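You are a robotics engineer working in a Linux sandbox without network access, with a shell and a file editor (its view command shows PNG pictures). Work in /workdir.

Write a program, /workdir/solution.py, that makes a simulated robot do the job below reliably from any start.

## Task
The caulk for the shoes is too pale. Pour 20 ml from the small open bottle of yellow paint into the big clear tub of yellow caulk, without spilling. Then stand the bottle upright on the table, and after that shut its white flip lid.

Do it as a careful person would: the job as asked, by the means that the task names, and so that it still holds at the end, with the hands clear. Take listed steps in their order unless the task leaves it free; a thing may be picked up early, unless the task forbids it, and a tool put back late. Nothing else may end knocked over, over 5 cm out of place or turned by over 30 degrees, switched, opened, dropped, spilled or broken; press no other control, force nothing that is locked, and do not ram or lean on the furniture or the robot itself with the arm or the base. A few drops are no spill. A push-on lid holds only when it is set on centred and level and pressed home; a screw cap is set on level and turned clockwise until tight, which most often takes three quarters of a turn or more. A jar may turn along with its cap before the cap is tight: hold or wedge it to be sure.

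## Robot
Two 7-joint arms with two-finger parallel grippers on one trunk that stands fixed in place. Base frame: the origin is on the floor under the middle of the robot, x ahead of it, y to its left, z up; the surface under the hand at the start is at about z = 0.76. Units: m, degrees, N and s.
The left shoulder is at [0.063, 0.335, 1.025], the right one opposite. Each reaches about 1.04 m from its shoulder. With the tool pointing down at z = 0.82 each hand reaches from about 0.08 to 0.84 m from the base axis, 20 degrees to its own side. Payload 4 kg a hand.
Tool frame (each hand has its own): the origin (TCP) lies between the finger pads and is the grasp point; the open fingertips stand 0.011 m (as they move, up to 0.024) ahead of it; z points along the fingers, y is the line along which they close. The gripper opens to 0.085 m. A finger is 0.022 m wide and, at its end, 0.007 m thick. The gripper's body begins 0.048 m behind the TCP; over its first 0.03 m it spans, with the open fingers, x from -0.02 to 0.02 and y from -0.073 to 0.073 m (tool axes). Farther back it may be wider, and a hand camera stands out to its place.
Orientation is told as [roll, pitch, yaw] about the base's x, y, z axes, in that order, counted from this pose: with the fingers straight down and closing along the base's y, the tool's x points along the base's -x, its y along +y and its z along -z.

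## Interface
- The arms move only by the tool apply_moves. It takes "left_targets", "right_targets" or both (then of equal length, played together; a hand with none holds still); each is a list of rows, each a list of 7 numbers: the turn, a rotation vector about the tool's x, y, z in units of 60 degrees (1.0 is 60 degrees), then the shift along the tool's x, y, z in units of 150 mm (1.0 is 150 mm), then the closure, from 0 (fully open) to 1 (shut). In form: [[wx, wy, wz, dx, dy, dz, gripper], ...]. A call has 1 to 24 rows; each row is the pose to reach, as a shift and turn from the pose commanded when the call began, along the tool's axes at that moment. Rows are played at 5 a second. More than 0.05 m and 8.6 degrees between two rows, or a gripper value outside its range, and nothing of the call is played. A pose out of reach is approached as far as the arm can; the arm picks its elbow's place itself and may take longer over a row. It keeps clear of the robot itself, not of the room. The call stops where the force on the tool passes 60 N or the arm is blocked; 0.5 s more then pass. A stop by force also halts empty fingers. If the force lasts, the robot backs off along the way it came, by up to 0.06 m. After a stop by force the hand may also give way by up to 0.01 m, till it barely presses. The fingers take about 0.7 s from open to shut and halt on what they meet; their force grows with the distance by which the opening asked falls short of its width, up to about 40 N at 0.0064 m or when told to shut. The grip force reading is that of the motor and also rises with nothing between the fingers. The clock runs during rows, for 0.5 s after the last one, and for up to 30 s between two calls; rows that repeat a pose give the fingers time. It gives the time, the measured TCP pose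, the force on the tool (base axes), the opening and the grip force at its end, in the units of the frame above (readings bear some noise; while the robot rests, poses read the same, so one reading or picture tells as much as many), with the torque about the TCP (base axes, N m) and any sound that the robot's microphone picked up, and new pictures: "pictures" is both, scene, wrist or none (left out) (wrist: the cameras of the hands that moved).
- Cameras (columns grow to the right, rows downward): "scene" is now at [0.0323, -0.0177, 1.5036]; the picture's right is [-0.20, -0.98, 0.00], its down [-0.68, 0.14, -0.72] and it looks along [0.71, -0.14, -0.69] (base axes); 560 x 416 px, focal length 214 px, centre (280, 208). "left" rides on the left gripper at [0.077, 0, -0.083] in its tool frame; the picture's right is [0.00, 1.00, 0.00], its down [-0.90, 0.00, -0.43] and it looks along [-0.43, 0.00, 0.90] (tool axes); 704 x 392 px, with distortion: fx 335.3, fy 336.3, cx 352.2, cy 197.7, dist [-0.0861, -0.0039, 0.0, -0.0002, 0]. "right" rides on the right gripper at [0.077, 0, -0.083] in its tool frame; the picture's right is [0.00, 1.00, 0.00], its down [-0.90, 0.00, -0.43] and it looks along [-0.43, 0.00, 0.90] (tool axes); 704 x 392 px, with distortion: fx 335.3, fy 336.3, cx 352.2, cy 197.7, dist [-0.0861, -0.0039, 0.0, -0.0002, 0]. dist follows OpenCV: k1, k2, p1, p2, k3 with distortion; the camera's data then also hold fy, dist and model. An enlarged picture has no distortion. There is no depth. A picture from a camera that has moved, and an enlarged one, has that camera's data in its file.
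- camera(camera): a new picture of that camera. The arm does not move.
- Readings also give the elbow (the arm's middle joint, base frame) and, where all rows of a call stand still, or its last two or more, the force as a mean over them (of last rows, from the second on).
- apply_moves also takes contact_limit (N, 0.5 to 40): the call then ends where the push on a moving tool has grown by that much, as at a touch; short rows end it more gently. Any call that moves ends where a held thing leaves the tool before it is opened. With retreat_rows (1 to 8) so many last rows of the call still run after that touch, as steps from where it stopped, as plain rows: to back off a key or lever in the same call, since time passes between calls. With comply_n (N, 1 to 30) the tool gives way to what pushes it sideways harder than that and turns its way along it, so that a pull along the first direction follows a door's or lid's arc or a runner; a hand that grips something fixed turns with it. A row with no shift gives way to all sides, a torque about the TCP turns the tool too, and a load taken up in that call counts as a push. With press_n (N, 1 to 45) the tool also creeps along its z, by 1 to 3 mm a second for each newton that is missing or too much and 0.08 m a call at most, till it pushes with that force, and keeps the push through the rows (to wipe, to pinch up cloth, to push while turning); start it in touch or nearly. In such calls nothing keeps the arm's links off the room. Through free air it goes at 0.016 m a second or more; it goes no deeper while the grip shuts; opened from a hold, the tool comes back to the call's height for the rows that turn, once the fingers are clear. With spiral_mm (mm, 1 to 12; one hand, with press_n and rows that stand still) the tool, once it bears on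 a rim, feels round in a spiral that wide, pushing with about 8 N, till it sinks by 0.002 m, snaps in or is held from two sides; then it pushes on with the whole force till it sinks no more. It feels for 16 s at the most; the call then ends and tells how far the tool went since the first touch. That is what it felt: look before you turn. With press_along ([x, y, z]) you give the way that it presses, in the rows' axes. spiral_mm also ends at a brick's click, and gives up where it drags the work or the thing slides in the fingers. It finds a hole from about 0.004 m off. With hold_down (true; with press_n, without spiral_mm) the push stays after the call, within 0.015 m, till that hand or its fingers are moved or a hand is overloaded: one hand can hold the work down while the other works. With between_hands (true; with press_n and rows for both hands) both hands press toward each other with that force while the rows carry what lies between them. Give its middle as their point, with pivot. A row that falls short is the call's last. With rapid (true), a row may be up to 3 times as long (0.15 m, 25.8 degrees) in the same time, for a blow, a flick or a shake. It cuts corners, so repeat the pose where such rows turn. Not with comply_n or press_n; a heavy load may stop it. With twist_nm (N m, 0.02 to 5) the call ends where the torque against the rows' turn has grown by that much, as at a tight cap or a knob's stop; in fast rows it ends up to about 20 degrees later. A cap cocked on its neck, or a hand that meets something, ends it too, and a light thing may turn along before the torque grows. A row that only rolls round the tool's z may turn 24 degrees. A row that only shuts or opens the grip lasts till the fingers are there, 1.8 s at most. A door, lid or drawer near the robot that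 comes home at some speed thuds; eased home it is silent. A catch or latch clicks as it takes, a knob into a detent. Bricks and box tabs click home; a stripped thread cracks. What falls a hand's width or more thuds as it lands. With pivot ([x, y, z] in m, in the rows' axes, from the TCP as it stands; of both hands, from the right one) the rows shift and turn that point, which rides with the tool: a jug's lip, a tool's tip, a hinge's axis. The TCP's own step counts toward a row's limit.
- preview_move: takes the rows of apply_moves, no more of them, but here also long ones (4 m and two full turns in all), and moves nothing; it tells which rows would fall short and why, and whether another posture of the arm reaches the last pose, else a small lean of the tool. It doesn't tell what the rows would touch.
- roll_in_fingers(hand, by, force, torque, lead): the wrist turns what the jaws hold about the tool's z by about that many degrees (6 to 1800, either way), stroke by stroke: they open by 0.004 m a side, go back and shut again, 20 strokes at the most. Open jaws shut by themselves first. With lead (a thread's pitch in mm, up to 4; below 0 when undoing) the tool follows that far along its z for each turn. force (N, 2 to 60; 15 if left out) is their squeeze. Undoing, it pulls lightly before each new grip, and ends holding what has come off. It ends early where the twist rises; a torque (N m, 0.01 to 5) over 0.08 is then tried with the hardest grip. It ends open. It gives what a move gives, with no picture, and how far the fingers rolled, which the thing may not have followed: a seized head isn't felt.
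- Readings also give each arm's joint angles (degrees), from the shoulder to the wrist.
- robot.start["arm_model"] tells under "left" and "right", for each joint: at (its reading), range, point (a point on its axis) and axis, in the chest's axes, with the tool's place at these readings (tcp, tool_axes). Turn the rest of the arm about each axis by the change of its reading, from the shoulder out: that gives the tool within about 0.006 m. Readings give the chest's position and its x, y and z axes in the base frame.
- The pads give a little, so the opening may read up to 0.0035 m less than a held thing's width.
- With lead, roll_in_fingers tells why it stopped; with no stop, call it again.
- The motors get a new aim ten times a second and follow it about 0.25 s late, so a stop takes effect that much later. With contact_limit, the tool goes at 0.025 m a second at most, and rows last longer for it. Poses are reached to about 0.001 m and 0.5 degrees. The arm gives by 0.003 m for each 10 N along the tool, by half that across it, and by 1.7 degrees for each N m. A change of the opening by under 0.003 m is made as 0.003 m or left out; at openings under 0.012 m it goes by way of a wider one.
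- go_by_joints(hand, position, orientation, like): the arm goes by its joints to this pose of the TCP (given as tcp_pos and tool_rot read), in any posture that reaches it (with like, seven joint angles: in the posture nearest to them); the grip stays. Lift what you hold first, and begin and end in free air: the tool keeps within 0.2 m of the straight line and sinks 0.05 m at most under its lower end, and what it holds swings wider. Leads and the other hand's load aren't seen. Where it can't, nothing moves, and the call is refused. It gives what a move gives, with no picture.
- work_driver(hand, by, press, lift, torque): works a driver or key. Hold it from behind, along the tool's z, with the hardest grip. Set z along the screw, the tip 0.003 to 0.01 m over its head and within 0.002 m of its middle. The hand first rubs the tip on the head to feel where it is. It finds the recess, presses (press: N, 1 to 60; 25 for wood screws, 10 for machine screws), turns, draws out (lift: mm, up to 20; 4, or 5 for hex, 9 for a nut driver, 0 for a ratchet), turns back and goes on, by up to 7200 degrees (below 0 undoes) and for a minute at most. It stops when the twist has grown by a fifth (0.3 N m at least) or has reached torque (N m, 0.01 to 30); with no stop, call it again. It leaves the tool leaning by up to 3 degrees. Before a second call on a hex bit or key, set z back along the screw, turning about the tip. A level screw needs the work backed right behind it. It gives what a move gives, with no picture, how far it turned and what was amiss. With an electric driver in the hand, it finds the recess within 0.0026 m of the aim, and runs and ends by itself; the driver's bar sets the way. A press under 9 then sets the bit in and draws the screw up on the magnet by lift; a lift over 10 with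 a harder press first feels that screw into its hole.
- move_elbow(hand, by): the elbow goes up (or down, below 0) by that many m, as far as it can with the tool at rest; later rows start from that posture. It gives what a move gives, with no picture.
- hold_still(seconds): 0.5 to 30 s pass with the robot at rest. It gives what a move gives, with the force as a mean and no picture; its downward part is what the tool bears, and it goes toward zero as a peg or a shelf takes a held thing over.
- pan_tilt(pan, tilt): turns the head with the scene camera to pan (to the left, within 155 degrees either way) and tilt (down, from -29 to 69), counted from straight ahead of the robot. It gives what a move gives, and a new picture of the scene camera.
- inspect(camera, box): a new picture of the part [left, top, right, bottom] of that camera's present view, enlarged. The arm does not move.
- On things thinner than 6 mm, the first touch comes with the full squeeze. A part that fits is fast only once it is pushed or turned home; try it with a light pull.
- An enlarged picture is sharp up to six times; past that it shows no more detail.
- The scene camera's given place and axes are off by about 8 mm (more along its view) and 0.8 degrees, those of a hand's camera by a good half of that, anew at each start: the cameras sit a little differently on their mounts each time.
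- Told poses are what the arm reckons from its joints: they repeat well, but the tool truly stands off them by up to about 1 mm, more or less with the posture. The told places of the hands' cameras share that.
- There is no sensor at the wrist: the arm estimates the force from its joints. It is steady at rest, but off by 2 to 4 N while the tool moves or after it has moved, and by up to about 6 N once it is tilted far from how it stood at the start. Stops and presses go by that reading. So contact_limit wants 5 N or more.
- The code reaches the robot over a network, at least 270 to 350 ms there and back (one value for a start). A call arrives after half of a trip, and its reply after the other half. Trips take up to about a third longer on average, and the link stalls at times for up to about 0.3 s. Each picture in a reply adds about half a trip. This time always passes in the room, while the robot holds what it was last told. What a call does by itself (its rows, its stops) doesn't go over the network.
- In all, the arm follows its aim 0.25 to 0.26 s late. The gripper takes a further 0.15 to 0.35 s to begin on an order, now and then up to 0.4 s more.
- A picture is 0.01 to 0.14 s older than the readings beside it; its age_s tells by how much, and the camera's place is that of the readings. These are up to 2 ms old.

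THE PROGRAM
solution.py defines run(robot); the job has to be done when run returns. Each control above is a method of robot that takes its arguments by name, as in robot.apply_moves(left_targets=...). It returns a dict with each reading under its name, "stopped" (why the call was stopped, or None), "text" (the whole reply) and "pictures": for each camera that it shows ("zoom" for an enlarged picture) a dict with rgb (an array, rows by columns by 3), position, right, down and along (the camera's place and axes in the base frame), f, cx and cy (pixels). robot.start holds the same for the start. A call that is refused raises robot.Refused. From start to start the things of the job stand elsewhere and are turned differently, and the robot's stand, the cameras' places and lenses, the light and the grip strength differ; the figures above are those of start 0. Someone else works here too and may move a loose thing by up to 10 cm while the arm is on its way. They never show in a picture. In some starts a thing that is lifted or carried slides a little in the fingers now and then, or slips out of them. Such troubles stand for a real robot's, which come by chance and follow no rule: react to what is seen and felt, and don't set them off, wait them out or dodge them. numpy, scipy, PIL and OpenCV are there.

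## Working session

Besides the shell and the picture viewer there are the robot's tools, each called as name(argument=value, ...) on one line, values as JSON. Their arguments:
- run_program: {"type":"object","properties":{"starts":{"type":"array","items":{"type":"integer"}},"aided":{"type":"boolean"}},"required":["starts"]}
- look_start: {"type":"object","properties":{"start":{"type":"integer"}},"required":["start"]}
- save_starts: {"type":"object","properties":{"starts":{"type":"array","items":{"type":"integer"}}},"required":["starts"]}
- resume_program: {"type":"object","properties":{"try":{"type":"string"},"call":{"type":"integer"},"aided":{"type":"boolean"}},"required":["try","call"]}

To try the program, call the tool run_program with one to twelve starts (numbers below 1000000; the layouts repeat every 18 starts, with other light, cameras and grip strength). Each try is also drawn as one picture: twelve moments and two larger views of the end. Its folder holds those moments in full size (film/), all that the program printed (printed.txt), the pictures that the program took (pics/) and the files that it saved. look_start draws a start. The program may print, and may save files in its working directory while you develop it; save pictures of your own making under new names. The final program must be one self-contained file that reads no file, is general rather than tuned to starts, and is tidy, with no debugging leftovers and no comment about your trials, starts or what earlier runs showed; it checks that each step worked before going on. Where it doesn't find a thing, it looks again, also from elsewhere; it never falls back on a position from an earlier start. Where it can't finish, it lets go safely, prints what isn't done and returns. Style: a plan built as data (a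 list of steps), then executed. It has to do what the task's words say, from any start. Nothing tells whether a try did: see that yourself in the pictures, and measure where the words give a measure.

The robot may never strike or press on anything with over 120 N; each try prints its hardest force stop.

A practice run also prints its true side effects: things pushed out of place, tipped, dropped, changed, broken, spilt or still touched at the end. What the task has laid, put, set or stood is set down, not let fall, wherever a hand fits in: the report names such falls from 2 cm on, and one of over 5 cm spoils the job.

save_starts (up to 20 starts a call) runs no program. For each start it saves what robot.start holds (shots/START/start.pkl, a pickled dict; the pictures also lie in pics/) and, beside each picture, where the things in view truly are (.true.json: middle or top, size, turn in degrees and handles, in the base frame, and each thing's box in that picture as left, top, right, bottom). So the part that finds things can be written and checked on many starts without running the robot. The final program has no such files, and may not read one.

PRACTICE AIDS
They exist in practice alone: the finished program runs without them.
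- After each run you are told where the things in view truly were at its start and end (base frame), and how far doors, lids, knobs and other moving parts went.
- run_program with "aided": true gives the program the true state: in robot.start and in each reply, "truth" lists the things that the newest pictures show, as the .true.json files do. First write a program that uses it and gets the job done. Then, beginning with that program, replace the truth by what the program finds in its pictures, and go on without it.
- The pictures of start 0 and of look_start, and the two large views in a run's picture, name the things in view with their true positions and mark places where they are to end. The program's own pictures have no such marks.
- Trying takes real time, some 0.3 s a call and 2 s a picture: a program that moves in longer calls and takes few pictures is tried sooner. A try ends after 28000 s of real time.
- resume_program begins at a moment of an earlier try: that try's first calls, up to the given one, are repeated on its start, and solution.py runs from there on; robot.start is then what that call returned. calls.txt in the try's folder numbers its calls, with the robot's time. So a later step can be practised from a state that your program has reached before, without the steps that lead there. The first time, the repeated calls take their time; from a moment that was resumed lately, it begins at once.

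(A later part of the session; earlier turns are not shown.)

run_program(starts=[36,38,39,40,43,44,45,46,49,50], aided=true)

```text
start 36: the program crashed; ended at 12 s after 2 calls; force stops 0; side effects: none; picture: runs/021_start36/film.png
truly, at the start (base frame, m): paint bottle middle [0.724, 0.074, 0.811], turned 16.0 degrees; ice cream tub middle [0.473, -0.16, 0.828], turned 104.0 degrees; craft table top [0.76, -0.025, 0.76], turned -90.0 degrees; flip lid middle [0.717, 0.099, 0.872], turned to 128.0 degrees (shut 0.0, open 150.0); plastic spatula middle [0.67, -0.233, 0.764], turned 27.0 degrees
truly, at the end (base frame, m): paint bottle middle [0.724, 0.074, 0.811], turned 16.0 degrees; ice cream tub middle [0.473, -0.16, 0.828], turned 104.0 degrees; craft table top [0.76, -0.025, 0.76], turned -90.0 degrees; flip lid middle [0.717, 0.099, 0.872], turned to 128.0 degrees (shut 0.0, open 150.0); plastic spatula middle [0.67, -0.233, 0.764], turned 27.0 degrees; shoe strap middle [0.845, -0.196, 0.892], turned to -58.0 degrees (shut -58.0, open 70.0)
truly, parts that move: flip lid turns from 0 (shut) to 150 (open) degrees: 128 at the start, 128 to 128 on the way, 128 at the end; shoe strap turns from -58 (shut) to 70 (open) degrees: -58 at the start, -58 to -58 on the way, -58 at the end
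AttributeError: 'NoneType' object has no attribute 'degrees'

The above exception was the direct cause of the following exception:

Traceback (most recent call last):
  File "solution.py", line 1129, in run
    step.action(job)
    ~~~~~~~~~~~^^^^^
  File "solution.py", line 1153, in action
    getattr(Job, step.action.__name__)(job)
    ~~~~~~~~~~~~~~~~~~~~~~~~~~~~~~~~~~^^^^^
  File "solution.py", line 957, in survey
    arms.travel(hand, goal, best_posture(arms.kinematics[hand], Room([-UP]), [goal], True)[1])
    ~~~~~~~~~~~^^^^^^^^^^^^^^^^^^^^^^^^^^^^^^^^^^^^^^^^^^^^^^^^^^^^^^^^^^^^^^^^^^^^^^^^^^^^^^^
  File "solution.py", line 690, in travel
    like=np.degrees(posture).tolist())['stopped']
         ~~~~~~~~~~^^^^^^^^^
TypeError: loop of ufunc does not support argument 0 of type NoneType which has no callable degrees method

start 38: the program crashed; ended at 12 s after 2 calls; force stops 0; side effects: none; picture: runs/021_start38/film.png
truly, at the start (base frame, m): paint bottle middle [0.813, -0.089, 0.811], turned 132.0 degrees; ice cream tub middle [0.454, -0.108, 0.828], turned -139.0 degrees; craft table top [0.71, -0.075, 0.76], turned -90.0 degrees; flip lid middle [0.794, -0.107, 0.872], turned to 128.0 degrees (shut 0.0, open 150.0); plastic spatula middle [0.62, -0.283, 0.764], turned 27.0 degrees; shoe strap middle [0.795, -0.246, 0.892], turned to -58.0 degrees (shut -58.0, open 70.0)
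truly, at the end (base frame, m): paint bottle middle [0.813, -0.089, 0.811], turned 132.0 degrees; ice cream tub middle [0.454, -0.108, 0.828], turned -139.0 degrees; craft table top [0.71, -0.075, 0.76], turned -90.0 degrees; flip lid middle [0.794, -0.107, 0.872], turned to 128.0 degrees (shut 0.0, open 150.0); plastic spatula middle [0.62, -0.283, 0.764], turned 27.0 degrees; shoe strap middle [0.795, -0.246, 0.892], turned to -58.0 degrees (shut -58.0, open 70.0); caulked platform shoe middle [0.791, -0.237, 0.866], turned -66.0 degrees
truly, parts that move: flip lid turns from 0 (shut) to 150 (open) degrees: 128 at the start, 128 to 128 on the way, 128 at the end; shoe strap turns from -58 (shut) to 70 (open) degrees: -58 at the start, -58 to -58 on the way, -58 at the end
AttributeError: 'NoneType' object has no attribute 'degrees'

The above exception was the direct cause of the following exception:

Traceback (most recent call last):
  File "solution.py", line 1129, in run
    step.action(job)
    ~~~~~~~~~~~^^^^^
  File "solution.py", line 1153, in action
    getattr(Job, step.action.__name__)(job)
    ~~~~~~~~~~~~~~~~~~~~~~~~~~~~~~~~~~^^^^^
  File "solution.py", line 957, in survey
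    arms.travel(hand, goal, best_posture(arms.kinematics[hand], Room([-UP]), [goal], True)[1])
    ~~~~~~~~~~~^^^^^^^^^^^^^^^^^^^^^^^^^^^^^^^^^^^^^^^^^^^^^^^^^^^^^^^^^^^^^^^^^^^^^^^^^^^^^^^
  File "solution.py", line 690, in travel
    like=np.degrees(posture).tolist())['stopped']
         ~~~~~~~~~~^^^^^^^^^
TypeError: loop of ufunc does not support argument 0 of type NoneType which has no callable degrees method

start 39: the program crashed; ended at 13 s after 2 calls; force stops 0; side effects: none; picture: runs/021_start39/film.png
truly, at the start (base frame, m): paint bottle middle [0.744, 0.016, 0.811], turned 69.0 degrees; ice cream tub middle [0.575, -0.001, 0.828], turned 172.0 degrees; craft table top [0.71, -0.025, 0.76], turned -90.0 degrees; flip lid middle [0.72, 0.025, 0.872], turned to 128.0 degrees (shut 0.0, open 150.0)
truly, at the end (base frame, m): paint bottle middle [0.744, 0.016, 0.811], turned 69.0 degrees; ice cream tub middle [0.575, -0.001, 0.828], turned 172.0 degrees; craft table top [0.71, -0.025, 0.76], turned -90.0 degrees; flip lid middle [0.72, 0.025, 0.872], turned to 128.0 degrees (shut 0.0, open 150.0); plastic spatula middle [0.62, -0.233, 0.764], turned 27.0 degrees; shoe strap middle [0.795, -0.196, 0.892], turned to -58.0 degrees (shut -58.0, open 70.0); caulked platform shoe middle [0.791, -0.187, 0.866], turned -66.0 degrees
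truly, parts that move: flip lid turns from 0 (shut) to 150 (open) degrees: 128 at the start, 128 to 128 on the way, 128 at the end; shoe strap turns from -58 (shut) to 70 (open) degrees: -58 at the start, -58 to -58 on the way, -58 at the end
AttributeError: 'NoneType' object has no attribute 'degrees'

The above exception was the direct cause of the following exception:

Traceback (most recent call last):
  File "solution.py", line 1129, in run
    step.action(job)
    ~~~~~~~~~~~^^^^^
  File "solution.py", line 1153, in action
    getattr(Job, step.action.__name__)(job)
    ~~~~~~~~~~~~~~~~~~~~~~~~~~~~~~~~~~^^^^^
  File "solution.py", line 957, in survey
    arms.travel(hand, goal, best_posture(arms.kinematics[hand], Room([-UP]), [goal], True)[1])
    ~~~~~~~~~~~^^^^^^^^^^^^^^^^^^^^^^^^^^^^^^^^^^^^^^^^^^^^^^^^^^^^^^^^^^^^^^^^^^^^^^^^^^^^^^^
  File "solution.py", line 690, in travel
    like=np.degrees(posture).tolist())['stopped']
         ~~~~~~~~~~^^^^^^^^^
TypeError: loop of ufunc does not support argument 0 of type NoneType which has no callable degrees method

start 40: the program crashed; ended at 12 s after 2 calls; force stops 0; side effects: none; picture: runs/021_start40/film.png
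truly, at the start (base frame, m): paint bottle middle [0.761, -0.04, 0.811], turned 155.0 degrees; ice cream tub middle [0.559, -0.031, 0.828], turned -144.0 degrees; craft table top [0.71, -0.025, 0.76], turned -90.0 degrees; flip lid middle [0.75, -0.063, 0.872], turned to 128.0 degrees (shut 0.0, open 150.0)
truly, at the end (base frame, m): paint bottle middle [0.761, -0.04, 0.811], turned 155.0 degrees; ice cream tub middle [0.559, -0.031, 0.828], turned -144.0 degrees; craft table top [0.71, -0.025, 0.76], turned -90.0 degrees; flip lid middle [0.75, -0.063, 0.872], turned to 128.0 degrees (shut 0.0, open 150.0); plastic spatula middle [0.62, -0.233, 0.764], turned 27.0 degrees; shoe strap middle [0.795, -0.196, 0.892], turned to -58.0 degrees (shut -58.0, open 70.0); caulked platform shoe middle [0.791, -0.187, 0.866], turned -66.0 degrees
truly, parts that move: flip lid turns from 0 (shut) to 150 (open) degrees: 128 at the start, 128 to 128 on the way, 128 at the end; shoe strap turns from -58 (shut) to 70 (open) degrees: -58 at the start, -58 to -58 on the way, -58 at the end
AttributeError: 'NoneType' object has no attribute 'degrees'

The above exception was the direct cause of the following exception:

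Traceback (most recent call last):
  File "solution.py", line 1129, in run
    step.action(job)
    ~~~~~~~~~~~^^^^^
  File "solution.py", line 1153, in action
    getattr(Job, step.action.__name__)(job)
    ~~~~~~~~~~~~~~~~~~~~~~~~~~~~~~~~~~^^^^^
  File "solution.py", line 957, in survey
    arms.travel(hand, goal, best_posture(arms.kinematics[hand], Room([-UP]), [goal], True)[1])
    ~~~~~~~~~~~^^^^^^^^^^^^^^^^^^^^^^^^^^^^^^^^^^^^^^^^^^^^^^^^^^^^^^^^^^^^^^^^^^^^^^^^^^^^^^^
  File "solution.py", line 690, in travel
    like=np.degrees(posture).tolist())['stopped']
         ~~~~~~~~~~^^^^^^^^^
TypeError: loop of ufunc does not support argument 0 of type NoneType which has no callable degrees method

start 43: the program crashed; ended at 15 s after 2 calls; force stops 0; side effects: none; picture: runs/021_start43/film.png
truly, at the start (base frame, m): paint bottle middle [0.54, -0.005, 0.811], turned -177.0 degrees; ice cream tub middle [0.345, 0.027, 0.828], turned -3.0 degrees; craft table top [0.66, -0.075, 0.76], turned -90.0 degrees; flip lid middle [0.542, -0.031, 0.872], turned to 128.0 degrees (shut 0.0, open 150.0)
truly, at the end (base frame, m): paint bottle middle [0.54, -0.005, 0.811], turned -177.0 degrees; ice cream tub middle [0.345, 0.027, 0.828], turned -3.0 degrees; craft table top [0.66, -0.075, 0.76], turned -90.0 degrees; flip lid middle [0.542, -0.031, 0.872], turned to 128.0 degrees (shut 0.0, open 150.0); shoe strap middle [0.745, -0.246, 0.892], turned to -58.0 degrees (shut -58.0, open 70.0); plastic spatula middle [0.57, -0.283, 0.764], turned 27.0 degrees; caulked platform shoe middle [0.741, -0.237, 0.866], turned -66.0 degrees
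truly, parts that move: flip lid turns from 0 (shut) to 150 (open) degrees: 128 at the start, 128 to 128 on the way, 128 at the end; shoe strap turns from -58 (shut) to 70 (open) degrees: -58 at the start, -58 to -58 on the way, -58 at the end
AttributeError: 'NoneType' object has no attribute 'degrees'

The above exception was the direct cause of the following exception:

Traceback (most recent call last):
  File "solution.py", line 1129, in run
    step.action(job)
    ~~~~~~~~~~~^^^^^
  File "solution.py", line 1153, in action
    getattr(Job, step.action.__name__)(job)
    ~~~~~~~~~~~~~~~~~~~~~~~~~~~~~~~~~~^^^^^
  File "solution.py", line 957, in survey
    arms.travel(hand, goal, best_posture(arms.kinematics[hand], Room([-UP]), [goal], True)[1])
    ~~~~~~~~~~~^^^^^^^^^^^^^^^^^^^^^^^^^^^^^^^^^^^^^^^^^^^^^^^^^^^^^^^^^^^^^^^^^^^^^^^^^^^^^^^
  File "solution.py", line 690, in travel
    like=np.degrees(posture).tolist())['stopped']
         ~~~~~~~~~~^^^^^^^^^
TypeError: loop of ufunc does not support argument 0 of type NoneType which has no callable degrees method

start 44: the program crashed; ended at 12 s after 2 calls; force stops 0; side effects: none; picture: runs/021_start44/film.png
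truly, at the start (base frame, m): paint bottle middle [0.729, -0.025, 0.811], turned -125.0 degrees; ice cream tub middle [0.56, -0.055, 0.828], turned 104.0 degrees; craft table top [0.71, -0.025, 0.76], turned -90.0 degrees; flip lid middle [0.75, -0.04, 0.872], turned to 128.0 degrees (shut 0.0, open 150.0); plastic spatula middle [0.62, -0.233, 0.764], turned 27.0 degrees; gun trigger middle [0.643, 0.315, 0.779], turned to -0.0 degrees (shut 0.0, open 42.0); caulking gun middle [0.701, 0.285, 0.782], turned -43.0 degrees; shoe strap middle [0.795, -0.196, 0.892], turned to -58.0 degrees (shut -58.0, open 70.0); release tab middle [0.643, 0.389, 0.789], turned to -0.0 degrees (shut 0.0, open 10.0); plunger rod middle [0.662, 0.373, 0.789], slid to 0.1072 (shut 0.0, open 0.2)
truly, at the end (base frame, m): paint bottle middle [0.729, -0.025, 0.811], turned -125.0 degrees; ice cream tub middle [0.56, -0.055, 0.828], turned 104.0 degrees; craft table top [0.71, -0.025, 0.76], turned -90.0 degrees; flip lid middle [0.75, -0.04, 0.872], turned to 128.0 degrees (shut 0.0, open 150.0); plastic spatula middle [0.62, -0.233, 0.764], turned 27.0 degrees; shoe strap middle [0.795, -0.196, 0.892], turned to -58.0 degrees (shut -58.0, open 70.0); caulked platform shoe middle [0.791, -0.187, 0.866], turned -66.0 degrees; gun trigger middle [0.643, 0.315, 0.779], turned to -0.0 degrees (shut 0.0, open 42.0); caulking gun middle [0.701, 0.285, 0.782], turned -43.0 degrees; release tab middle [0.643, 0.389, 0.789], turned to -0.0 degrees (shut 0.0, open 10.0); plunger rod middle [0.662, 0.373, 0.789], slid to 0.1072 (shut 0.0, open 0.2)
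truly, parts that move: flip lid turns from 0 (shut) to 150 (open) degrees: 128 at the start, 128 to 128 on the way, 128 at the end; gun trigger turns from 0 (shut) to 42 (open) degrees: -0 at the start, -0 to -0 on the way, -0 at the end; shoe strap turns from -58 (shut) to 70 (open) degrees: -58 at the start, -58 to -58 on the way, -58 at the end; release tab turns from 0 (shut) to 10 (open) degrees: -0 at the start, -0 to -0 on the way, -0 at the end; plunger rod slides from 0 (shut) to 200 (open) mm: 107.2 at the start, 107.2 to 107.2 on the way, 107.2 at the end
AttributeError: 'NoneType' object has no attribute 'degrees'

The above exception was the direct cause of the following exception:

Traceback (most recent call last):
  File "solution.py", line 1129, in run
    step.action(job)
    ~~~~~~~~~~~^^^^^
  File "solution.py", line 1153, in action
    getattr(Job, step.action.__name__)(job)
    ~~~~~~~~~~~~~~~~~~~~~~~~~~~~~~~~~~^^^^^
  File "solution.py", line 957, in survey
    arms.travel(hand, goal, best_posture(arms.kinematics[hand], Room([-UP]), [goal], True)[1])
    ~~~~~~~~~~~^^^^^^^^^^^^^^^^^^^^^^^^^^^^^^^^^^^^^^^^^^^^^^^^^^^^^^^^^^^^^^^^^^^^^^^^^^^^^^^
  File "solution.py", line 690, in travel
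    like=np.degrees(posture).tolist())['stopped']
         ~~~~~~~~~~^^^^^^^^^
TypeError: loop of ufunc does not support argument 0 of type NoneType which has no callable degrees method

start 45: the program crashed; ended at 13 s after 2 calls; force stops 0; side effects: none; picture: runs/021_start45/film.png
truly, at the start (base frame, m): paint bottle middle [0.627, -0.084, 0.811], turned -6.0 degrees; ice cream tub middle [0.361, -0.121, 0.828], turned 126.0 degrees; craft table top [0.71, -0.125, 0.76], turned -90.0 degrees; flip lid middle [0.63, -0.058, 0.872], turned to 128.0 degrees (shut 0.0, open 150.0)
truly, at the end (base frame, m): paint bottle middle [0.627, -0.084, 0.811], turned -6.0 degrees; ice cream tub middle [0.361, -0.121, 0.828], turned 126.0 degrees; craft table top [0.71, -0.125, 0.76], turned -90.0 degrees; flip lid middle [0.63, -0.058, 0.872], turned to 128.0 degrees (shut 0.0, open 150.0); plastic spatula middle [0.62, -0.333, 0.764], turned 27.0 degrees; shoe strap middle [0.795, -0.296, 0.892], turned to -58.0 degrees (shut -58.0, open 70.0); caulked platform shoe middle [0.791, -0.287, 0.866], turned -66.0 degrees
truly, parts that move: flip lid turns from 0 (shut) to 150 (open) degrees: 128 at the start, 128 to 128 on the way, 128 at the end; shoe strap turns from -58 (shut) to 70 (open) degrees: -58 at the start, -58 to -58 on the way, -58 at the end
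AttributeError: 'NoneType' object has no attribute 'degrees'

The above exception was the direct cause of the following exception:

Traceback (most recent call last):
  File "solution.py", line 1129, in run
    step.action(job)
    ~~~~~~~~~~~^^^^^
  File "solution.py", line 1153, in action
    getattr(Job, step.action.__name__)(job)
    ~~~~~~~~~~~~~~~~~~~~~~~~~~~~~~~~~~^^^^^
  File "solution.py", line 957, in survey
    arms.travel(hand, goal, best_posture(arms.kinematics[hand], Room([-UP]), [goal], True)[1])
    ~~~~~~~~~~~^^^^^^^^^^^^^^^^^^^^^^^^^^^^^^^^^^^^^^^^^^^^^^^^^^^^^^^^^^^^^^^^^^^^^^^^^^^^^^^
  File "solution.py", line 690, in travel
    like=np.degrees(posture).tolist())['stopped']
         ~~~~~~~~~~^^^^^^^^^
TypeError: loop of ufunc does not support argument 0 of type NoneType which has no callable degrees method

start 46: the program crashed; ended at 12 s after 2 calls; force stops 0; side effects: none; picture: runs/021_start46/film.png
truly, at the start (base frame, m): paint bottle middle [0.767, -0.042, 0.811], turned 55.0 degrees; ice cream tub middle [0.322, -0.081, 0.828], turned 46.0 degrees; craft table top [0.66, -0.025, 0.76], turned -90.0 degrees; flip lid middle [0.746, -0.027, 0.872], turned to 128.0 degrees (shut 0.0, open 150.0); gun trigger middle [0.593, 0.315, 0.779], turned to -0.0 degrees (shut 0.0, open 42.0); caulking gun middle [0.651, 0.285, 0.782], turned -43.0 degrees; plunger rod middle [0.612, 0.373, 0.789], slid to 0.1072 (shut 0.0, open 0.2); release tab middle [0.593, 0.389, 0.789], turned to -0.0 degrees (shut 0.0, open 10.0); half-used caulk cartridge middle [0.734, 0.255, 0.788], turned -44.0 degrees
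truly, at the end (base frame, m): paint bottle middle [0.767, -0.042, 0.811], turned 55.0 degrees; ice cream tub middle [0.322, -0.081, 0.828], turned 46.0 degrees; craft table top [0.66, -0.025, 0.76], turned -90.0 degrees; flip lid middle [0.746, -0.027, 0.872], turned to 128.0 degrees (shut 0.0, open 150.0); shoe strap middle [0.745, -0.196, 0.892], turned to -58.0 degrees (shut -58.0, open 70.0); plastic spatula middle [0.57, -0.233, 0.764], turned 27.0 degrees; caulked platform shoe middle [0.741, -0.187, 0.866], turned -66.0 degrees; gun trigger middle [0.593, 0.315, 0.779], turned to -0.0 degrees (shut 0.0, open 42.0); caulking gun middle [0.651, 0.285, 0.782], turned -43.0 degrees; plunger rod middle [0.612, 0.373, 0.789], slid to 0.1072 (shut 0.0, open 0.2); release tab middle [0.593, 0.389, 0.789], turned to -0.0 degrees (shut 0.0, open 10.0); painter's tape strip middle [0.586, -0.552, 0.772], turned -86.0 degrees; half-used caulk cartridge middle [0.734, 0.255, 0.788], turned -44.0 degrees
truly, parts that move: flip lid turns from 0 (shut) to 150 (open) degrees: 128 at the start, 128 to 128 on the way, 128 at the end; gun trigger turns from 0 (shut) to 42 (open) degrees: -0 at the start, -0 to -0 on the way, -0 at the end; plunger rod slides from 0 (shut) to 200 (open) mm: 107.2 at the start, 107.2 to 107.2 on the way, 107.2 at the end; release tab turns from 0 (shut) to 10 (open) degrees: -0 at the start, -0 to -0 on the way, -0 at the end; shoe strap turns from -58 (shut) to 70 (open) degrees: -58 at the start, -58 to -58 on the way, -58 at the end
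AttributeError: 'NoneType' object has no attribute 'degrees'

The above exception was the direct cause of the following exception:

Traceback (most recent call last):
  File "solution.py", line 1129, in run
    step.action(job)
    ~~~~~~~~~~~^^^^^
  File "solution.py", line 1153, in action
    getattr(Job, step.action.__name__)(job)
    ~~~~~~~~~~~~~~~~~~~~~~~~~~~~~~~~~~^^^^^
  File "solution.py", line 957, in survey
    arms.travel(hand, goal, best_posture(arms.kinematics[hand], Room([-UP]), [goal], True)[1])
    ~~~~~~~~~~~^^^^^^^^^^^^^^^^^^^^^^^^^^^^^^^^^^^^^^^^^^^^^^^^^^^^^^^^^^^^^^^^^^^^^^^^^^^^^^^
  File "solution.py", line 690, in travel
    like=np.degrees(posture).tolist())['stopped']
         ~~~~~~~~~~^^^^^^^^^
TypeError: loop of ufunc does not support argument 0 of type NoneType which has no callable degrees method

start 49: the program crashed; ended at 12 s after 2 calls; force stops 0; side effects: none; picture: runs/021_start49/film.png
truly, at the start (base frame, m): paint bottle middle [0.8, -0.006, 0.811], turned 101.0 degrees; ice cream tub middle [0.474, 0.075, 0.828], turned -75.0 degrees; craft table top [0.76, -0.025, 0.76], turned -90.0 degrees; flip lid middle [0.775, -0.011, 0.872], turned to 128.0 degrees (shut 0.0, open 150.0)
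truly, at the end (base frame, m): paint bottle middle [0.8, -0.006, 0.811], turned 101.0 degrees; ice cream tub middle [0.474, 0.075, 0.828], turned -75.0 degrees; craft table top [0.76, -0.025, 0.76], turned -90.0 degrees; flip lid middle [0.775, -0.011, 0.872], turned to 128.0 degrees (shut 0.0, open 150.0); plastic spatula middle [0.67, -0.233, 0.764], turned 27.0 degrees; shoe strap middle [0.845, -0.196, 0.892], turned to -58.0 degrees (shut -58.0, open 70.0)
truly, parts that move: flip lid turns from 0 (shut) to 150 (open) degrees: 128 at the start, 128 to 128 on the way, 128 at the end; shoe strap turns from -58 (shut) to 70 (open) degrees: -58 at the start, -58 to -58 on the way, -58 at the end
AttributeError: 'NoneType' object has no attribute 'degrees'

The above exception was the direct cause of the following exception:

Traceback (most recent call last):
  File "solution.py", line 1129, in run
    step.action(job)
    ~~~~~~~~~~~^^^^^
  File "solution.py", line 1153, in action
    getattr(Job, step.action.__name__)(job)
    ~~~~~~~~~~~~~~~~~~~~~~~~~~~~~~~~~~^^^^^
  File "solution.py", line 957, in survey
    arms.travel(hand, goal, best_posture(arms.kinematics[hand], Room([-UP]), [goal], True)[1])
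    ~~~~~~~~~~~^^^^^^^^^^^^^^^^^^^^^^^^^^^^^^^^^^^^^^^^^^^^^^^^^^^^^^^^^^^^^^^^^^^^^^^^^^^^^^^
  File "solution.py", line 690, in travel
    like=np.degrees(posture).tolist())['stopped']
         ~~~~~~~~~~^^^^^^^^^
TypeError: loop of ufunc does not support argument 0 of type NoneType which has no callable degrees method

start 50: the program crashed; ended at 12 s after 2 calls; force stops 0; side effects: none; picture: runs/021_start50/film.png
truly, at the start (base frame, m): paint bottle middle [0.514, 0.009, 0.811], turned 0.0 degrees; ice cream tub middle [0.328, -0.094, 0.828], turned -43.0 degrees; craft table top [0.66, -0.075, 0.76], turned -90.0 degrees; flip lid middle [0.514, 0.035, 0.872], turned to 128.0 degrees (shut 0.0, open 150.0); plastic spatula middle [0.57, -0.283, 0.764], turned 27.0 degrees; shoe strap middle [0.745, -0.246, 0.892], turned to -58.0 degrees (shut -58.0, open 70.0)
truly, at the end (base frame, m): paint bottle middle [0.514, 0.009, 0.811], turned 0.0 degrees; ice cream tub middle [0.328, -0.094, 0.828], turned -43.0 degrees; craft table top [0.66, -0.075, 0.76], turned -90.0 degrees; flip lid middle [0.514, 0.035, 0.872], turned to 128.0 degrees (shut 0.0, open 150.0); shoe strap middle [0.745, -0.246, 0.892], turned to -58.0 degrees (shut -58.0, open 70.0); plastic spatula middle [0.57, -0.283, 0.764], turned 27.0 degrees; caulked platform shoe middle [0.741, -0.237, 0.866], turned -66.0 degrees
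truly, parts that move: flip lid turns from 0 (shut) to 150 (open) degrees: 128 at the start, 128 to 128 on the way, 128 at the end; shoe strap turns from -58 (shut) to 70 (open) degrees: -58 at the start, -58 to -58 on the way, -58 at the end
AttributeError: 'NoneType' object has no attribute 'degrees'

The above exception was the direct cause of the following exception:

Traceback (most recent call last):
  File "solution.py", line 1129, in run
    step.action(job)
    ~~~~~~~~~~~^^^^^
  File "solution.py", line 1153, in action
    getattr(Job, step.action.__name__)(job)
    ~~~~~~~~~~~~~~~~~~~~~~~~~~~~~~~~~~^^^^^
  File "solution.py", line 957, in survey
    arms.travel(hand, goal, best_posture(arms.kinematics[hand], Room([-UP]), [goal], True)[1])
    ~~~~~~~~~~~^^^^^^^^^^^^^^^^^^^^^^^^^^^^^^^^^^^^^^^^^^^^^^^^^^^^^^^^^^^^^^^^^^^^^^^^^^^^^^^
  File "solution.py", line 690, in travel
    like=np.degrees(posture).tolist())['stopped']
         ~~~~~~~~~~^^^^^^^^^
TypeError: loop of ufunc does not support argument 0 of type NoneType which has no callable degrees method
```

```bash
cd /workdir && ls && wc -l p*.py dev_*.py && cat build.sh && cat p1_geom.py
```

```text
base.py
build.sh
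d1.py
d2.py
dev_common.py
dev_nopour.py
ds.py
e1.py
e2.py
e3.py
e4.py
e5.py
e6.py
e7.py
exp.json
kin.py
lib.py
mont.py
p1_geom.py
p2_vision.py
p3_plan.py
p3b_arms.py
p4_job.py
pics
plan_lib.py
runs
shots
solution.py
start0
t1.py
t10.py
t11.py
t12.py
t13.py
t14.py
t2.py
t3.py
t4.py
t5.py
t6.py
t7.py
t8.py
t9.py
tab.py
truth_lib.py
  141 p1_geom.py
  311 p2_vision.py
  153 p3_plan.py
   91 p3b_arms.py
  439 p4_job.py
  276 plan_lib.py
   42 dev_common.py
   27 dev_nopour.py
 1480 total
#!/bin/sh
# build.sh [dev files...]
cd /workdir; { cat p1_geom.py; echo; cat p2_vision.py; echo; echo; cat p3_plan.py p3b_arms.py p4_job.py; for f in "$@"; do cat $f; done; } > solution.py; python3 -m pyflakes solution.py 2>/dev/null | head; python3 -c "import ast;ast.parse(open('solution.py').read())"
"""Pour 20 ml of paint into the tub of caulk, stand the bottle on the table and shut its lid.

The left hand handles the bottle, the right hand watches the tub and shuts the lid.  The bottle
is opaque, so the paint is measured by weight, before and after the pour.
"""
import contextlib
import itertools
import math
from collections import namedtuple

import cv2
import numpy as np
from scipy.optimize import minimize
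from scipy.spatial import cKDTree
from scipy.spatial.transform import Rotation

HOLDER, HELPER = 'left', 'right'
TABLE_Z = 0.76

# The things of the job (m); heights count from their feet.
BOTTLE_RADIUS, CAP_RADIUS, BOTTLE_HEIGHT = 0.0158, 0.0148, 0.102
TUB_HALF_AXES, TUB_HEIGHT = (0.095, 0.058), 0.136

UP = np.array([0.0, 0.0, 1.0])
FINGERS_DOWN = np.diag([-1.0, 1.0, -1.0])


class Trouble(Exception):
    """A step did not work out."""


# ---------------------------------------------------------------- geometry

Pose = namedtuple('Pose', 'p R')


def heading(azimuth):
    return np.array([math.cos(math.radians(azimuth)), math.sin(math.radians(azimuth)), 0.0])


def azimuth_of(vector):
    return math.degrees(math.atan2(vector[1], vector[0]))


def wrap(angle):
    return (angle + 180.0) % 360.0 - 180.0


def turn(axis, degrees):
    return cv2.Rodrigues(np.asarray(axis, float) / np.linalg.norm(axis) * math.radians(degrees))[0]


def turn_between(first, second):
    """The rotation vector (degrees, base axes) that takes one orientation to another."""
    return np.degrees(Rotation.from_matrix(second @ first.T).as_rotvec())


def aim(azimuth, dip):
    """Tool axes with the fingers along an azimuth, `dip` degrees under level, the camera on top."""
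    z = heading(azimuth) * math.cos(math.radians(dip)) - UP * math.sin(math.radians(dip))
    y = heading(azimuth - 90)
    return np.column_stack([np.cross(y, z), y, z])


def compose(outer, inner):
    return Pose(outer.p + outer.R @ inner.p, outer.R @ inner.R)


def invert(pose):
    return Pose(-pose.R.T @ pose.p, pose.R.T)


def shifted(pose, by):
    return Pose(pose.p + by, pose.R)


def at_height(pose, z):
    return shifted(pose, UP * (z - pose.p[2]))


def backed_off(pose, distance):
    return shifted(pose, -distance * pose.R[:, 2])


def standing(xy, hinge):
    """The bottle's frame: origin in its foot, z along it, x toward the lid's hinge."""
    return Pose(np.array([xy[0], xy[1], TABLE_Z]), turn(UP, hinge))


def lean_of(pose):
    return math.degrees(math.acos(np.clip(pose.R[2, 2], -1, 1)))


def through(poses, step, degrees):
    """Poses along straight lines through the given ones, without the first."""
    path = []
    for a, b in zip(poses, poses[1:]):
        swing = turn_between(a.R, b.R)
        n = max(1, math.ceil(np.linalg.norm(b.p - a.p) / step), math.ceil(np.linalg.norm(swing) / degrees))
        for share in np.arange(1, n + 1) / n:
            path.append(Pose(a.p + (b.p - a.p) * share, cv2.Rodrigues(np.radians(swing) * share)[0] @ a.R))
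    return path


class Kinematics:
    """The joints of one arm, in the base frame; angles in radians."""

    def __init__(self, start, hand):
        model = start['arm_model'][hand]
        chest, origin = np.array(start['chest axes']).T, np.array(start['chest position'])
        self.at = np.radians(model['at'])
        self.low, self.high = np.radians(model['range']).T
        self.points = np.array(model['point']) @ chest.T + origin
        axes = np.array(model['axis']) @ chest.T
        self.axes = axes / np.linalg.norm(axes, axis=1)[:, None]
        self.tool = Pose(chest @ model['tcp'] + origin,
                         Rotation.from_matrix(chest @ np.array(model['tool_axes']).T).as_matrix())

    def forward(self, q):
        """The tool's pose, and a point on each joint's axis with that axis."""
        R, t = np.eye(3), np.zeros(3)
        points, axes = np.zeros((7, 3)), np.zeros((7, 3))
        for i, change in enumerate(q - self.at):
            points[i], axes[i] = R @ self.points[i] + t, R @ self.axes[i]
            R = R @ cv2.Rodrigues(self.axes[i] * change)[0]
            t = points[i] - R @ self.points[i]
        return compose(Pose(t, R), self.tool), points, axes

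    def solve(self, goal, q, rounds=25):
        """The posture near q that reaches the goal, with its joints' places; None if there is none."""
        for _ in range(rounds):
            tool, points, axes = self.forward(q)
            error = np.concatenate([goal.p - tool.p, 0.3 * cv2.Rodrigues(goal.R @ tool.R.T)[0].ravel()])
            if np.linalg.norm(error) < 2e-3:
                return q, points
            jacobian = np.vstack([np.cross(axes, tool.p - points).T, 0.3 * axes.T])
            change = jacobian.T @ np.linalg.solve(jacobian @ jacobian.T + 1e-4 * np.eye(6), error)
            q = np.clip(q + change * min(1.0, 0.5 / np.abs(change).max()), self.low, self.high)
        return None
```

```bash
cd /workdir && cat p3_plan.py p3b_arms.py
```

```text
# ---------------------------------------------------------------- choosing poses and postures

GRIP_HEIGHT = 0.055
APPROACH = 0.075
GRIP_DIP = 30
CARRY_Z, TRAVEL_Z = 0.99, 1.08
SHUT_TIP = 0.024

# Balls (x, y, z, radius in the tool frame) that cover a hand from the knuckles to the wrist.
PALM_BALLS = [[0, 0, -0.065, 0.025], [0.077, 0, -0.095, 0.026], [0.055, 0.025, -0.155, 0.028],
              [0.055, -0.025, -0.155, 0.028], *([0, 0, z, 0.045] for z in (-0.105, -0.145, -0.19, -0.24, -0.3))]
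LINK_RADIUS = 0.055

# Postures (degrees) to start a search from: elbow up, turned in and out, the wrist bent either way.
SEEDS = [[0, 50, 0, 110, 30, -55, -20], [25, 55, 30, 110, 40, -70, -45], [-20, 50, -35, 110, 60, -55, -20],
         [15, 50, -35, 110, -40, -60, 45], [0, 55, 0, 100, 90, -60, -60], [35, 30, 20, 105, -70, 40, 80]]


def hand_balls(pose, opening):
    finger = [(0.008 + opening / 2, 0.005, 0.014), (0.023 + opening / 3, -0.025, 0.018), (0.043 + opening / 8, -0.06, 0.022)]
    balls = np.array([[0, side * y, z, radius] for side in (-1, 1) for y, z, radius in finger] + PALM_BALLS)
    return placed(pose, balls[:, :3]), balls[:, 3]


def arm_balls(pose, joints, opening):
    """Balls over the hand, the forearm and the outer half of the upper arm."""
    centres, radii = hand_balls(pose, opening)
    shoulder, elbow, wrist = joints[1], joints[3], joints[5]
    links = np.vstack([np.linspace(wrist, elbow, 6), np.linspace(elbow, (elbow + shoulder) / 2, 4)[1:]])
    return np.vstack([centres, links]), np.concatenate([radii, np.full(len(links), LINK_RADIUS)])


def skin(centres, radii):
    """Points on the surfaces of balls."""
    return (centres[:, None] + radii[:, None, None] * BALL).reshape(-1, 3)


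def tub_points(tub):
    """Points on the tub's wall and over its mouth."""
    rim = ring(*TUB_HALF_AXES, 0, 60)
    wall = [rim * (0.8 + 0.2 * share) + UP * TUB_HEIGHT * share for share in np.linspace(0.1, 1, 10)]
    mouth = [rim * share + UP * TUB_HEIGHT for share in (0.2, 0.5, 0.75)]
    return placed(tub, np.vstack(wall + mouth))


class Room:
    """What an arm, its fingers so far open, must keep off: the table and clouds of points."""

    def __init__(self, *clouds, opening=0.064):
        self.tree, self.opening = cKDTree(np.vstack(clouds)), opening

    def gap(self, centres, radii):
        return min((self.tree.query(centres)[0] - radii).min(), (centres[:, 2] - radii).min() - TABLE_Z + 0.01)

    def hand_gap(self, poses):
        balls = [hand_balls(pose, self.opening) for pose in poses]
        return self.gap(np.vstack([centres for centres, _ in balls]), np.concatenate([radii for _, radii in balls]))

    def bottle_gap(self, frames):
        middles = np.array([[0, 0, 0.02], [0, 0, 0.055], [0, 0, 0.09], [0.026, 0, 0.113]])
        return self.tree.query(np.vstack([placed(frame, middles) for frame in frames]))[0].min() - 0.018


def ease(kinematics, room, path, q, straight_wrist_ok=False):
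    """How comfortably an arm follows a path from posture q (1 is ample, 0 is not at all), and its last posture."""
    worst = 1.0
    for pose in path:
        found = kinematics.solve(pose, q, rounds=8)
        if found is None or np.abs(found[0] - q).max() > math.radians(45):
            return -1.0, q
        q, joints = found
        to_limits = math.degrees(min((q - kinematics.low).min(), (kinematics.high - q).min()))
        wrist_bend = 1.0 if straight_wrist_ok else 0.25 + abs(math.degrees(q[5])) / 60
        elbow_height = (joints[3, 2] - TABLE_Z - 0.12) / 0.2
        gap = room.gap(*arm_balls(pose, joints, room.opening))
        worst = min(worst, to_limits / 12, wrist_bend, elbow_height, gap / 0.035)
        if worst <= 0:
            break
    return worst, q


def best_posture(kinematics, room, poses, straight_wrist_ok=False):
    """The posture at the first of the poses from which the rest are easiest to follow: (ease, posture)."""
    path = poses[:1] + through(poses, 0.06, 15)
    best = (-1.0, None)
    if room.hand_gap(path) <= 0:
        return best
    for seed in SEEDS:
        found = kinematics.solve(poses[0], np.radians(seed))
        if found is not None:
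            score = ease(kinematics, room, path, found[0], straight_wrist_ok)[0]
            if score > best[0]:
                best = (score, found[0])
            if score >= 1:
                break
    return best


def pick(options, rate, what, good=0.9, least=0.15):
    """The first option that rates well, else the best one; `rate` gives (ease, detail)."""
    best = (least, None, None)
    for option in options:
        score, detail = rate(option)
        if score > best[0]:
            best = (score, option, detail)
        if score >= good:
            break
    if best[1] is None:
        raise Trouble(f'found no safe way to {what}')
    return best[1:]


def grip_pose(bottle, azimuth):
    return Pose(bottle.p + UP * GRIP_HEIGHT, aim(azimuth, GRIP_DIP))


def way_in(grip):
    """From above, down to a spot behind the bottle and on to the grip."""
    ready = backed_off(grip, APPROACH)
    return [at_height(ready, TRAVEL_Z), ready, grip]


def ways_across(start, end):
    """Ways to carry the bottle from one grip pose to another: low and straight, low round a corner, or high."""
    low = [shifted(start, UP * 0.012), shifted(end, UP * 0.012)]
    corners = [Pose(np.array([first.p[0], second.p[1], first.p[2]]), through(low, 9, 999)[0].R)
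               for first, second in (low, low[::-1])]
    return [low, *([low[0], corner, low[1]] for corner in corners),
            [low[0], at_height(start, CARRY_Z), at_height(end, CARRY_Z), low[1]]]


def lid_stroke(bottle, dip):
    """Poses of shut fingers that come under the open lid, swing it over and end just above it."""
    axes = aim(azimuth_of(bottle.R[:, 0]) + 180, dip)
    tips = [(0.075, 0.2), (0.068, 0.06), (0.060, 0.002), (0.047, 0.004), (0.040, 0.010), (0.035, 0.014), (0.028, 0.018),
            (0.020, 0.021), (0.012, 0.022), (0.004, 0.021), (-0.002, 0.018)]
    return [backed_off(Pose(bottle.p + bottle.R @ [out, 0, BOTTLE_HEIGHT + up], axes), SHUT_TIP) for out, up in tips]


def pouring_pose(tub, held, azimuth, tilt):
    """The tool's pose with the cap over the tub's middle and the bottle tipped to the hand's left."""
    facing = azimuth_of(held.R.T[:, 2])
    bottle = Pose(np.zeros(3), turn(heading(azimuth), -tilt) @ turn(UP, azimuth - facing))
    tool = compose(bottle, invert(held))
    cap = bottle.R[:, 2] * BOTTLE_HEIGHT
    return at_height(shifted(tool, tub.p - cap - 0.008 * heading(azimuth + 90)), CARRY_Z)


def watching_pose(tub, azimuth):
    """A pose from which the helper's camera looks steeply down into the tub."""
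    return Pose(tub.p + UP * 0.36 - 0.17 * heading(azimuth), aim(azimuth, 45))


# ---------------------------------------------------------------- moving

class Arms:
    """The robot's controls in terms of base-frame poses."""

    def __init__(self, robot):
        self.robot = robot
        self.state = robot.start
        self.kinematics = {hand: Kinematics(robot.start, hand) for hand in (HOLDER, HELPER)}
        self.aimed = {hand: self.pose(hand) for hand in (HOLDER, HELPER)}
        self.closure = {hand: 0.0 for hand in (HOLDER, HELPER)}
        self.heard = ''

    def pose(self, hand):
        tilt = Rotation.from_euler('xyz', self.state[f'{hand}_tool_rot'], degrees=True).as_matrix()
        return Pose(np.array(self.state[f'{hand}_tcp_pos']), tilt @ FINGERS_DOWN)

    def joints(self, hand):
        return np.radians(self.state[f'{hand}_joint angles'])

    def opening(self, hand):
        return self.state[f'{hand}_gripper_width']

    def balls(self, *hands):
        """Balls over these arms as they stand: (centres, radii)."""
        balls = [arm_balls(*self.kinematics[hand].forward(self.joints(hand))[:2], self.opening(hand)) for hand in hands]
        return np.vstack([centres for centres, _ in balls]), np.concatenate([radii for _, radii in balls])

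    def call(self, control, **arguments):
        """Runs a control that gives readings; a refusal comes back as a stop."""
        try:
            self.state = getattr(self.robot, control)(**arguments)
        except self.robot.Refused as refusal:
            self.state = dict(self.robot.hold_still(seconds=0.5), stopped=f'refused: {refusal}')
        self.heard += ' '.join(line for line in self.state['text'].splitlines() if line.startswith('heard'))
        return self.state

    def rest(self, seconds):
        return self.call('hold_still', seconds=seconds)

    def is_at(self, hand, pose, distance, degrees):
        now = self.pose(hand)
        return np.linalg.norm(now.p - pose.p) < distance and np.linalg.norm(turn_between(now.R, pose.R)) < degrees

    def play(self, hand, path, closures=None, **options):
        """One call of apply_moves, a row for each pose; tells why it stopped, or None."""
        origin = invert(self.aimed[hand])
        closures = closures or [self.closure[hand]] * len(path)
        rows = []
        for pose, closure in zip(path, closures):
            change = compose(origin, pose)
            row = np.concatenate([turn_between(np.eye(3), change.R) / 60, change.p / 0.15, [closure]])
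            rows.append(np.round(row, 6).tolist())
        stopped = self.call('apply_moves', **{f'{hand}_targets': rows}, **options)['stopped']
        self.closure[hand] = closures[-1]
        arrived = not stopped and self.is_at(hand, path[-1], 0.004, 1.5)
        self.aimed[hand] = path[-1] if arrived else self.pose(hand)
        return stopped

    def move(self, hand, *goals, step=0.035, degrees=7.0, rows=24):
        """Straight lines through the goals; the hand has to get there."""
        for _ in range(3):
            path = through([self.aimed[hand], *goals], step, degrees)
            for first in range(0, len(path), rows):
                part = path[first:first + rows]
                stopped = self.play(hand, part)
                if stopped or not self.is_at(hand, part[-1], 0.012, 3.0):
                    raise Trouble(f'the {hand} arm did not get through: {stopped or "it fell short"}')
            if self.is_at(hand, goals[-1], 0.004, 1.5):
                return
            goals = goals[-1:]

    def set_fingers(self, hand, closure):
        self.play(hand, [self.aimed[hand]], [closure])

    def travel(self, hand, goal, posture):
        """Up to free air, then by the joints to a goal there."""
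        if self.pose(hand).p[2] < TRAVEL_Z - 0.01:
            self.move(hand, at_height(self.aimed[hand], TRAVEL_Z))
        orientation = Rotation.from_matrix(goal.R @ FINGERS_DOWN).as_euler('xyz', degrees=True)
        stopped = self.call('go_by_joints', hand=hand, position=goal.p.tolist(), orientation=orientation.tolist(),
                            like=np.degrees(posture).tolist())['stopped']
        arrived = not stopped and self.is_at(hand, goal, 0.004, 1.5)
        self.aimed[hand] = goal if arrived else self.pose(hand)
        if not arrived:
            self.move(hand, goal)

    def look(self, camera):
        return View(self.robot.camera(camera=camera)['pictures'][camera])
```

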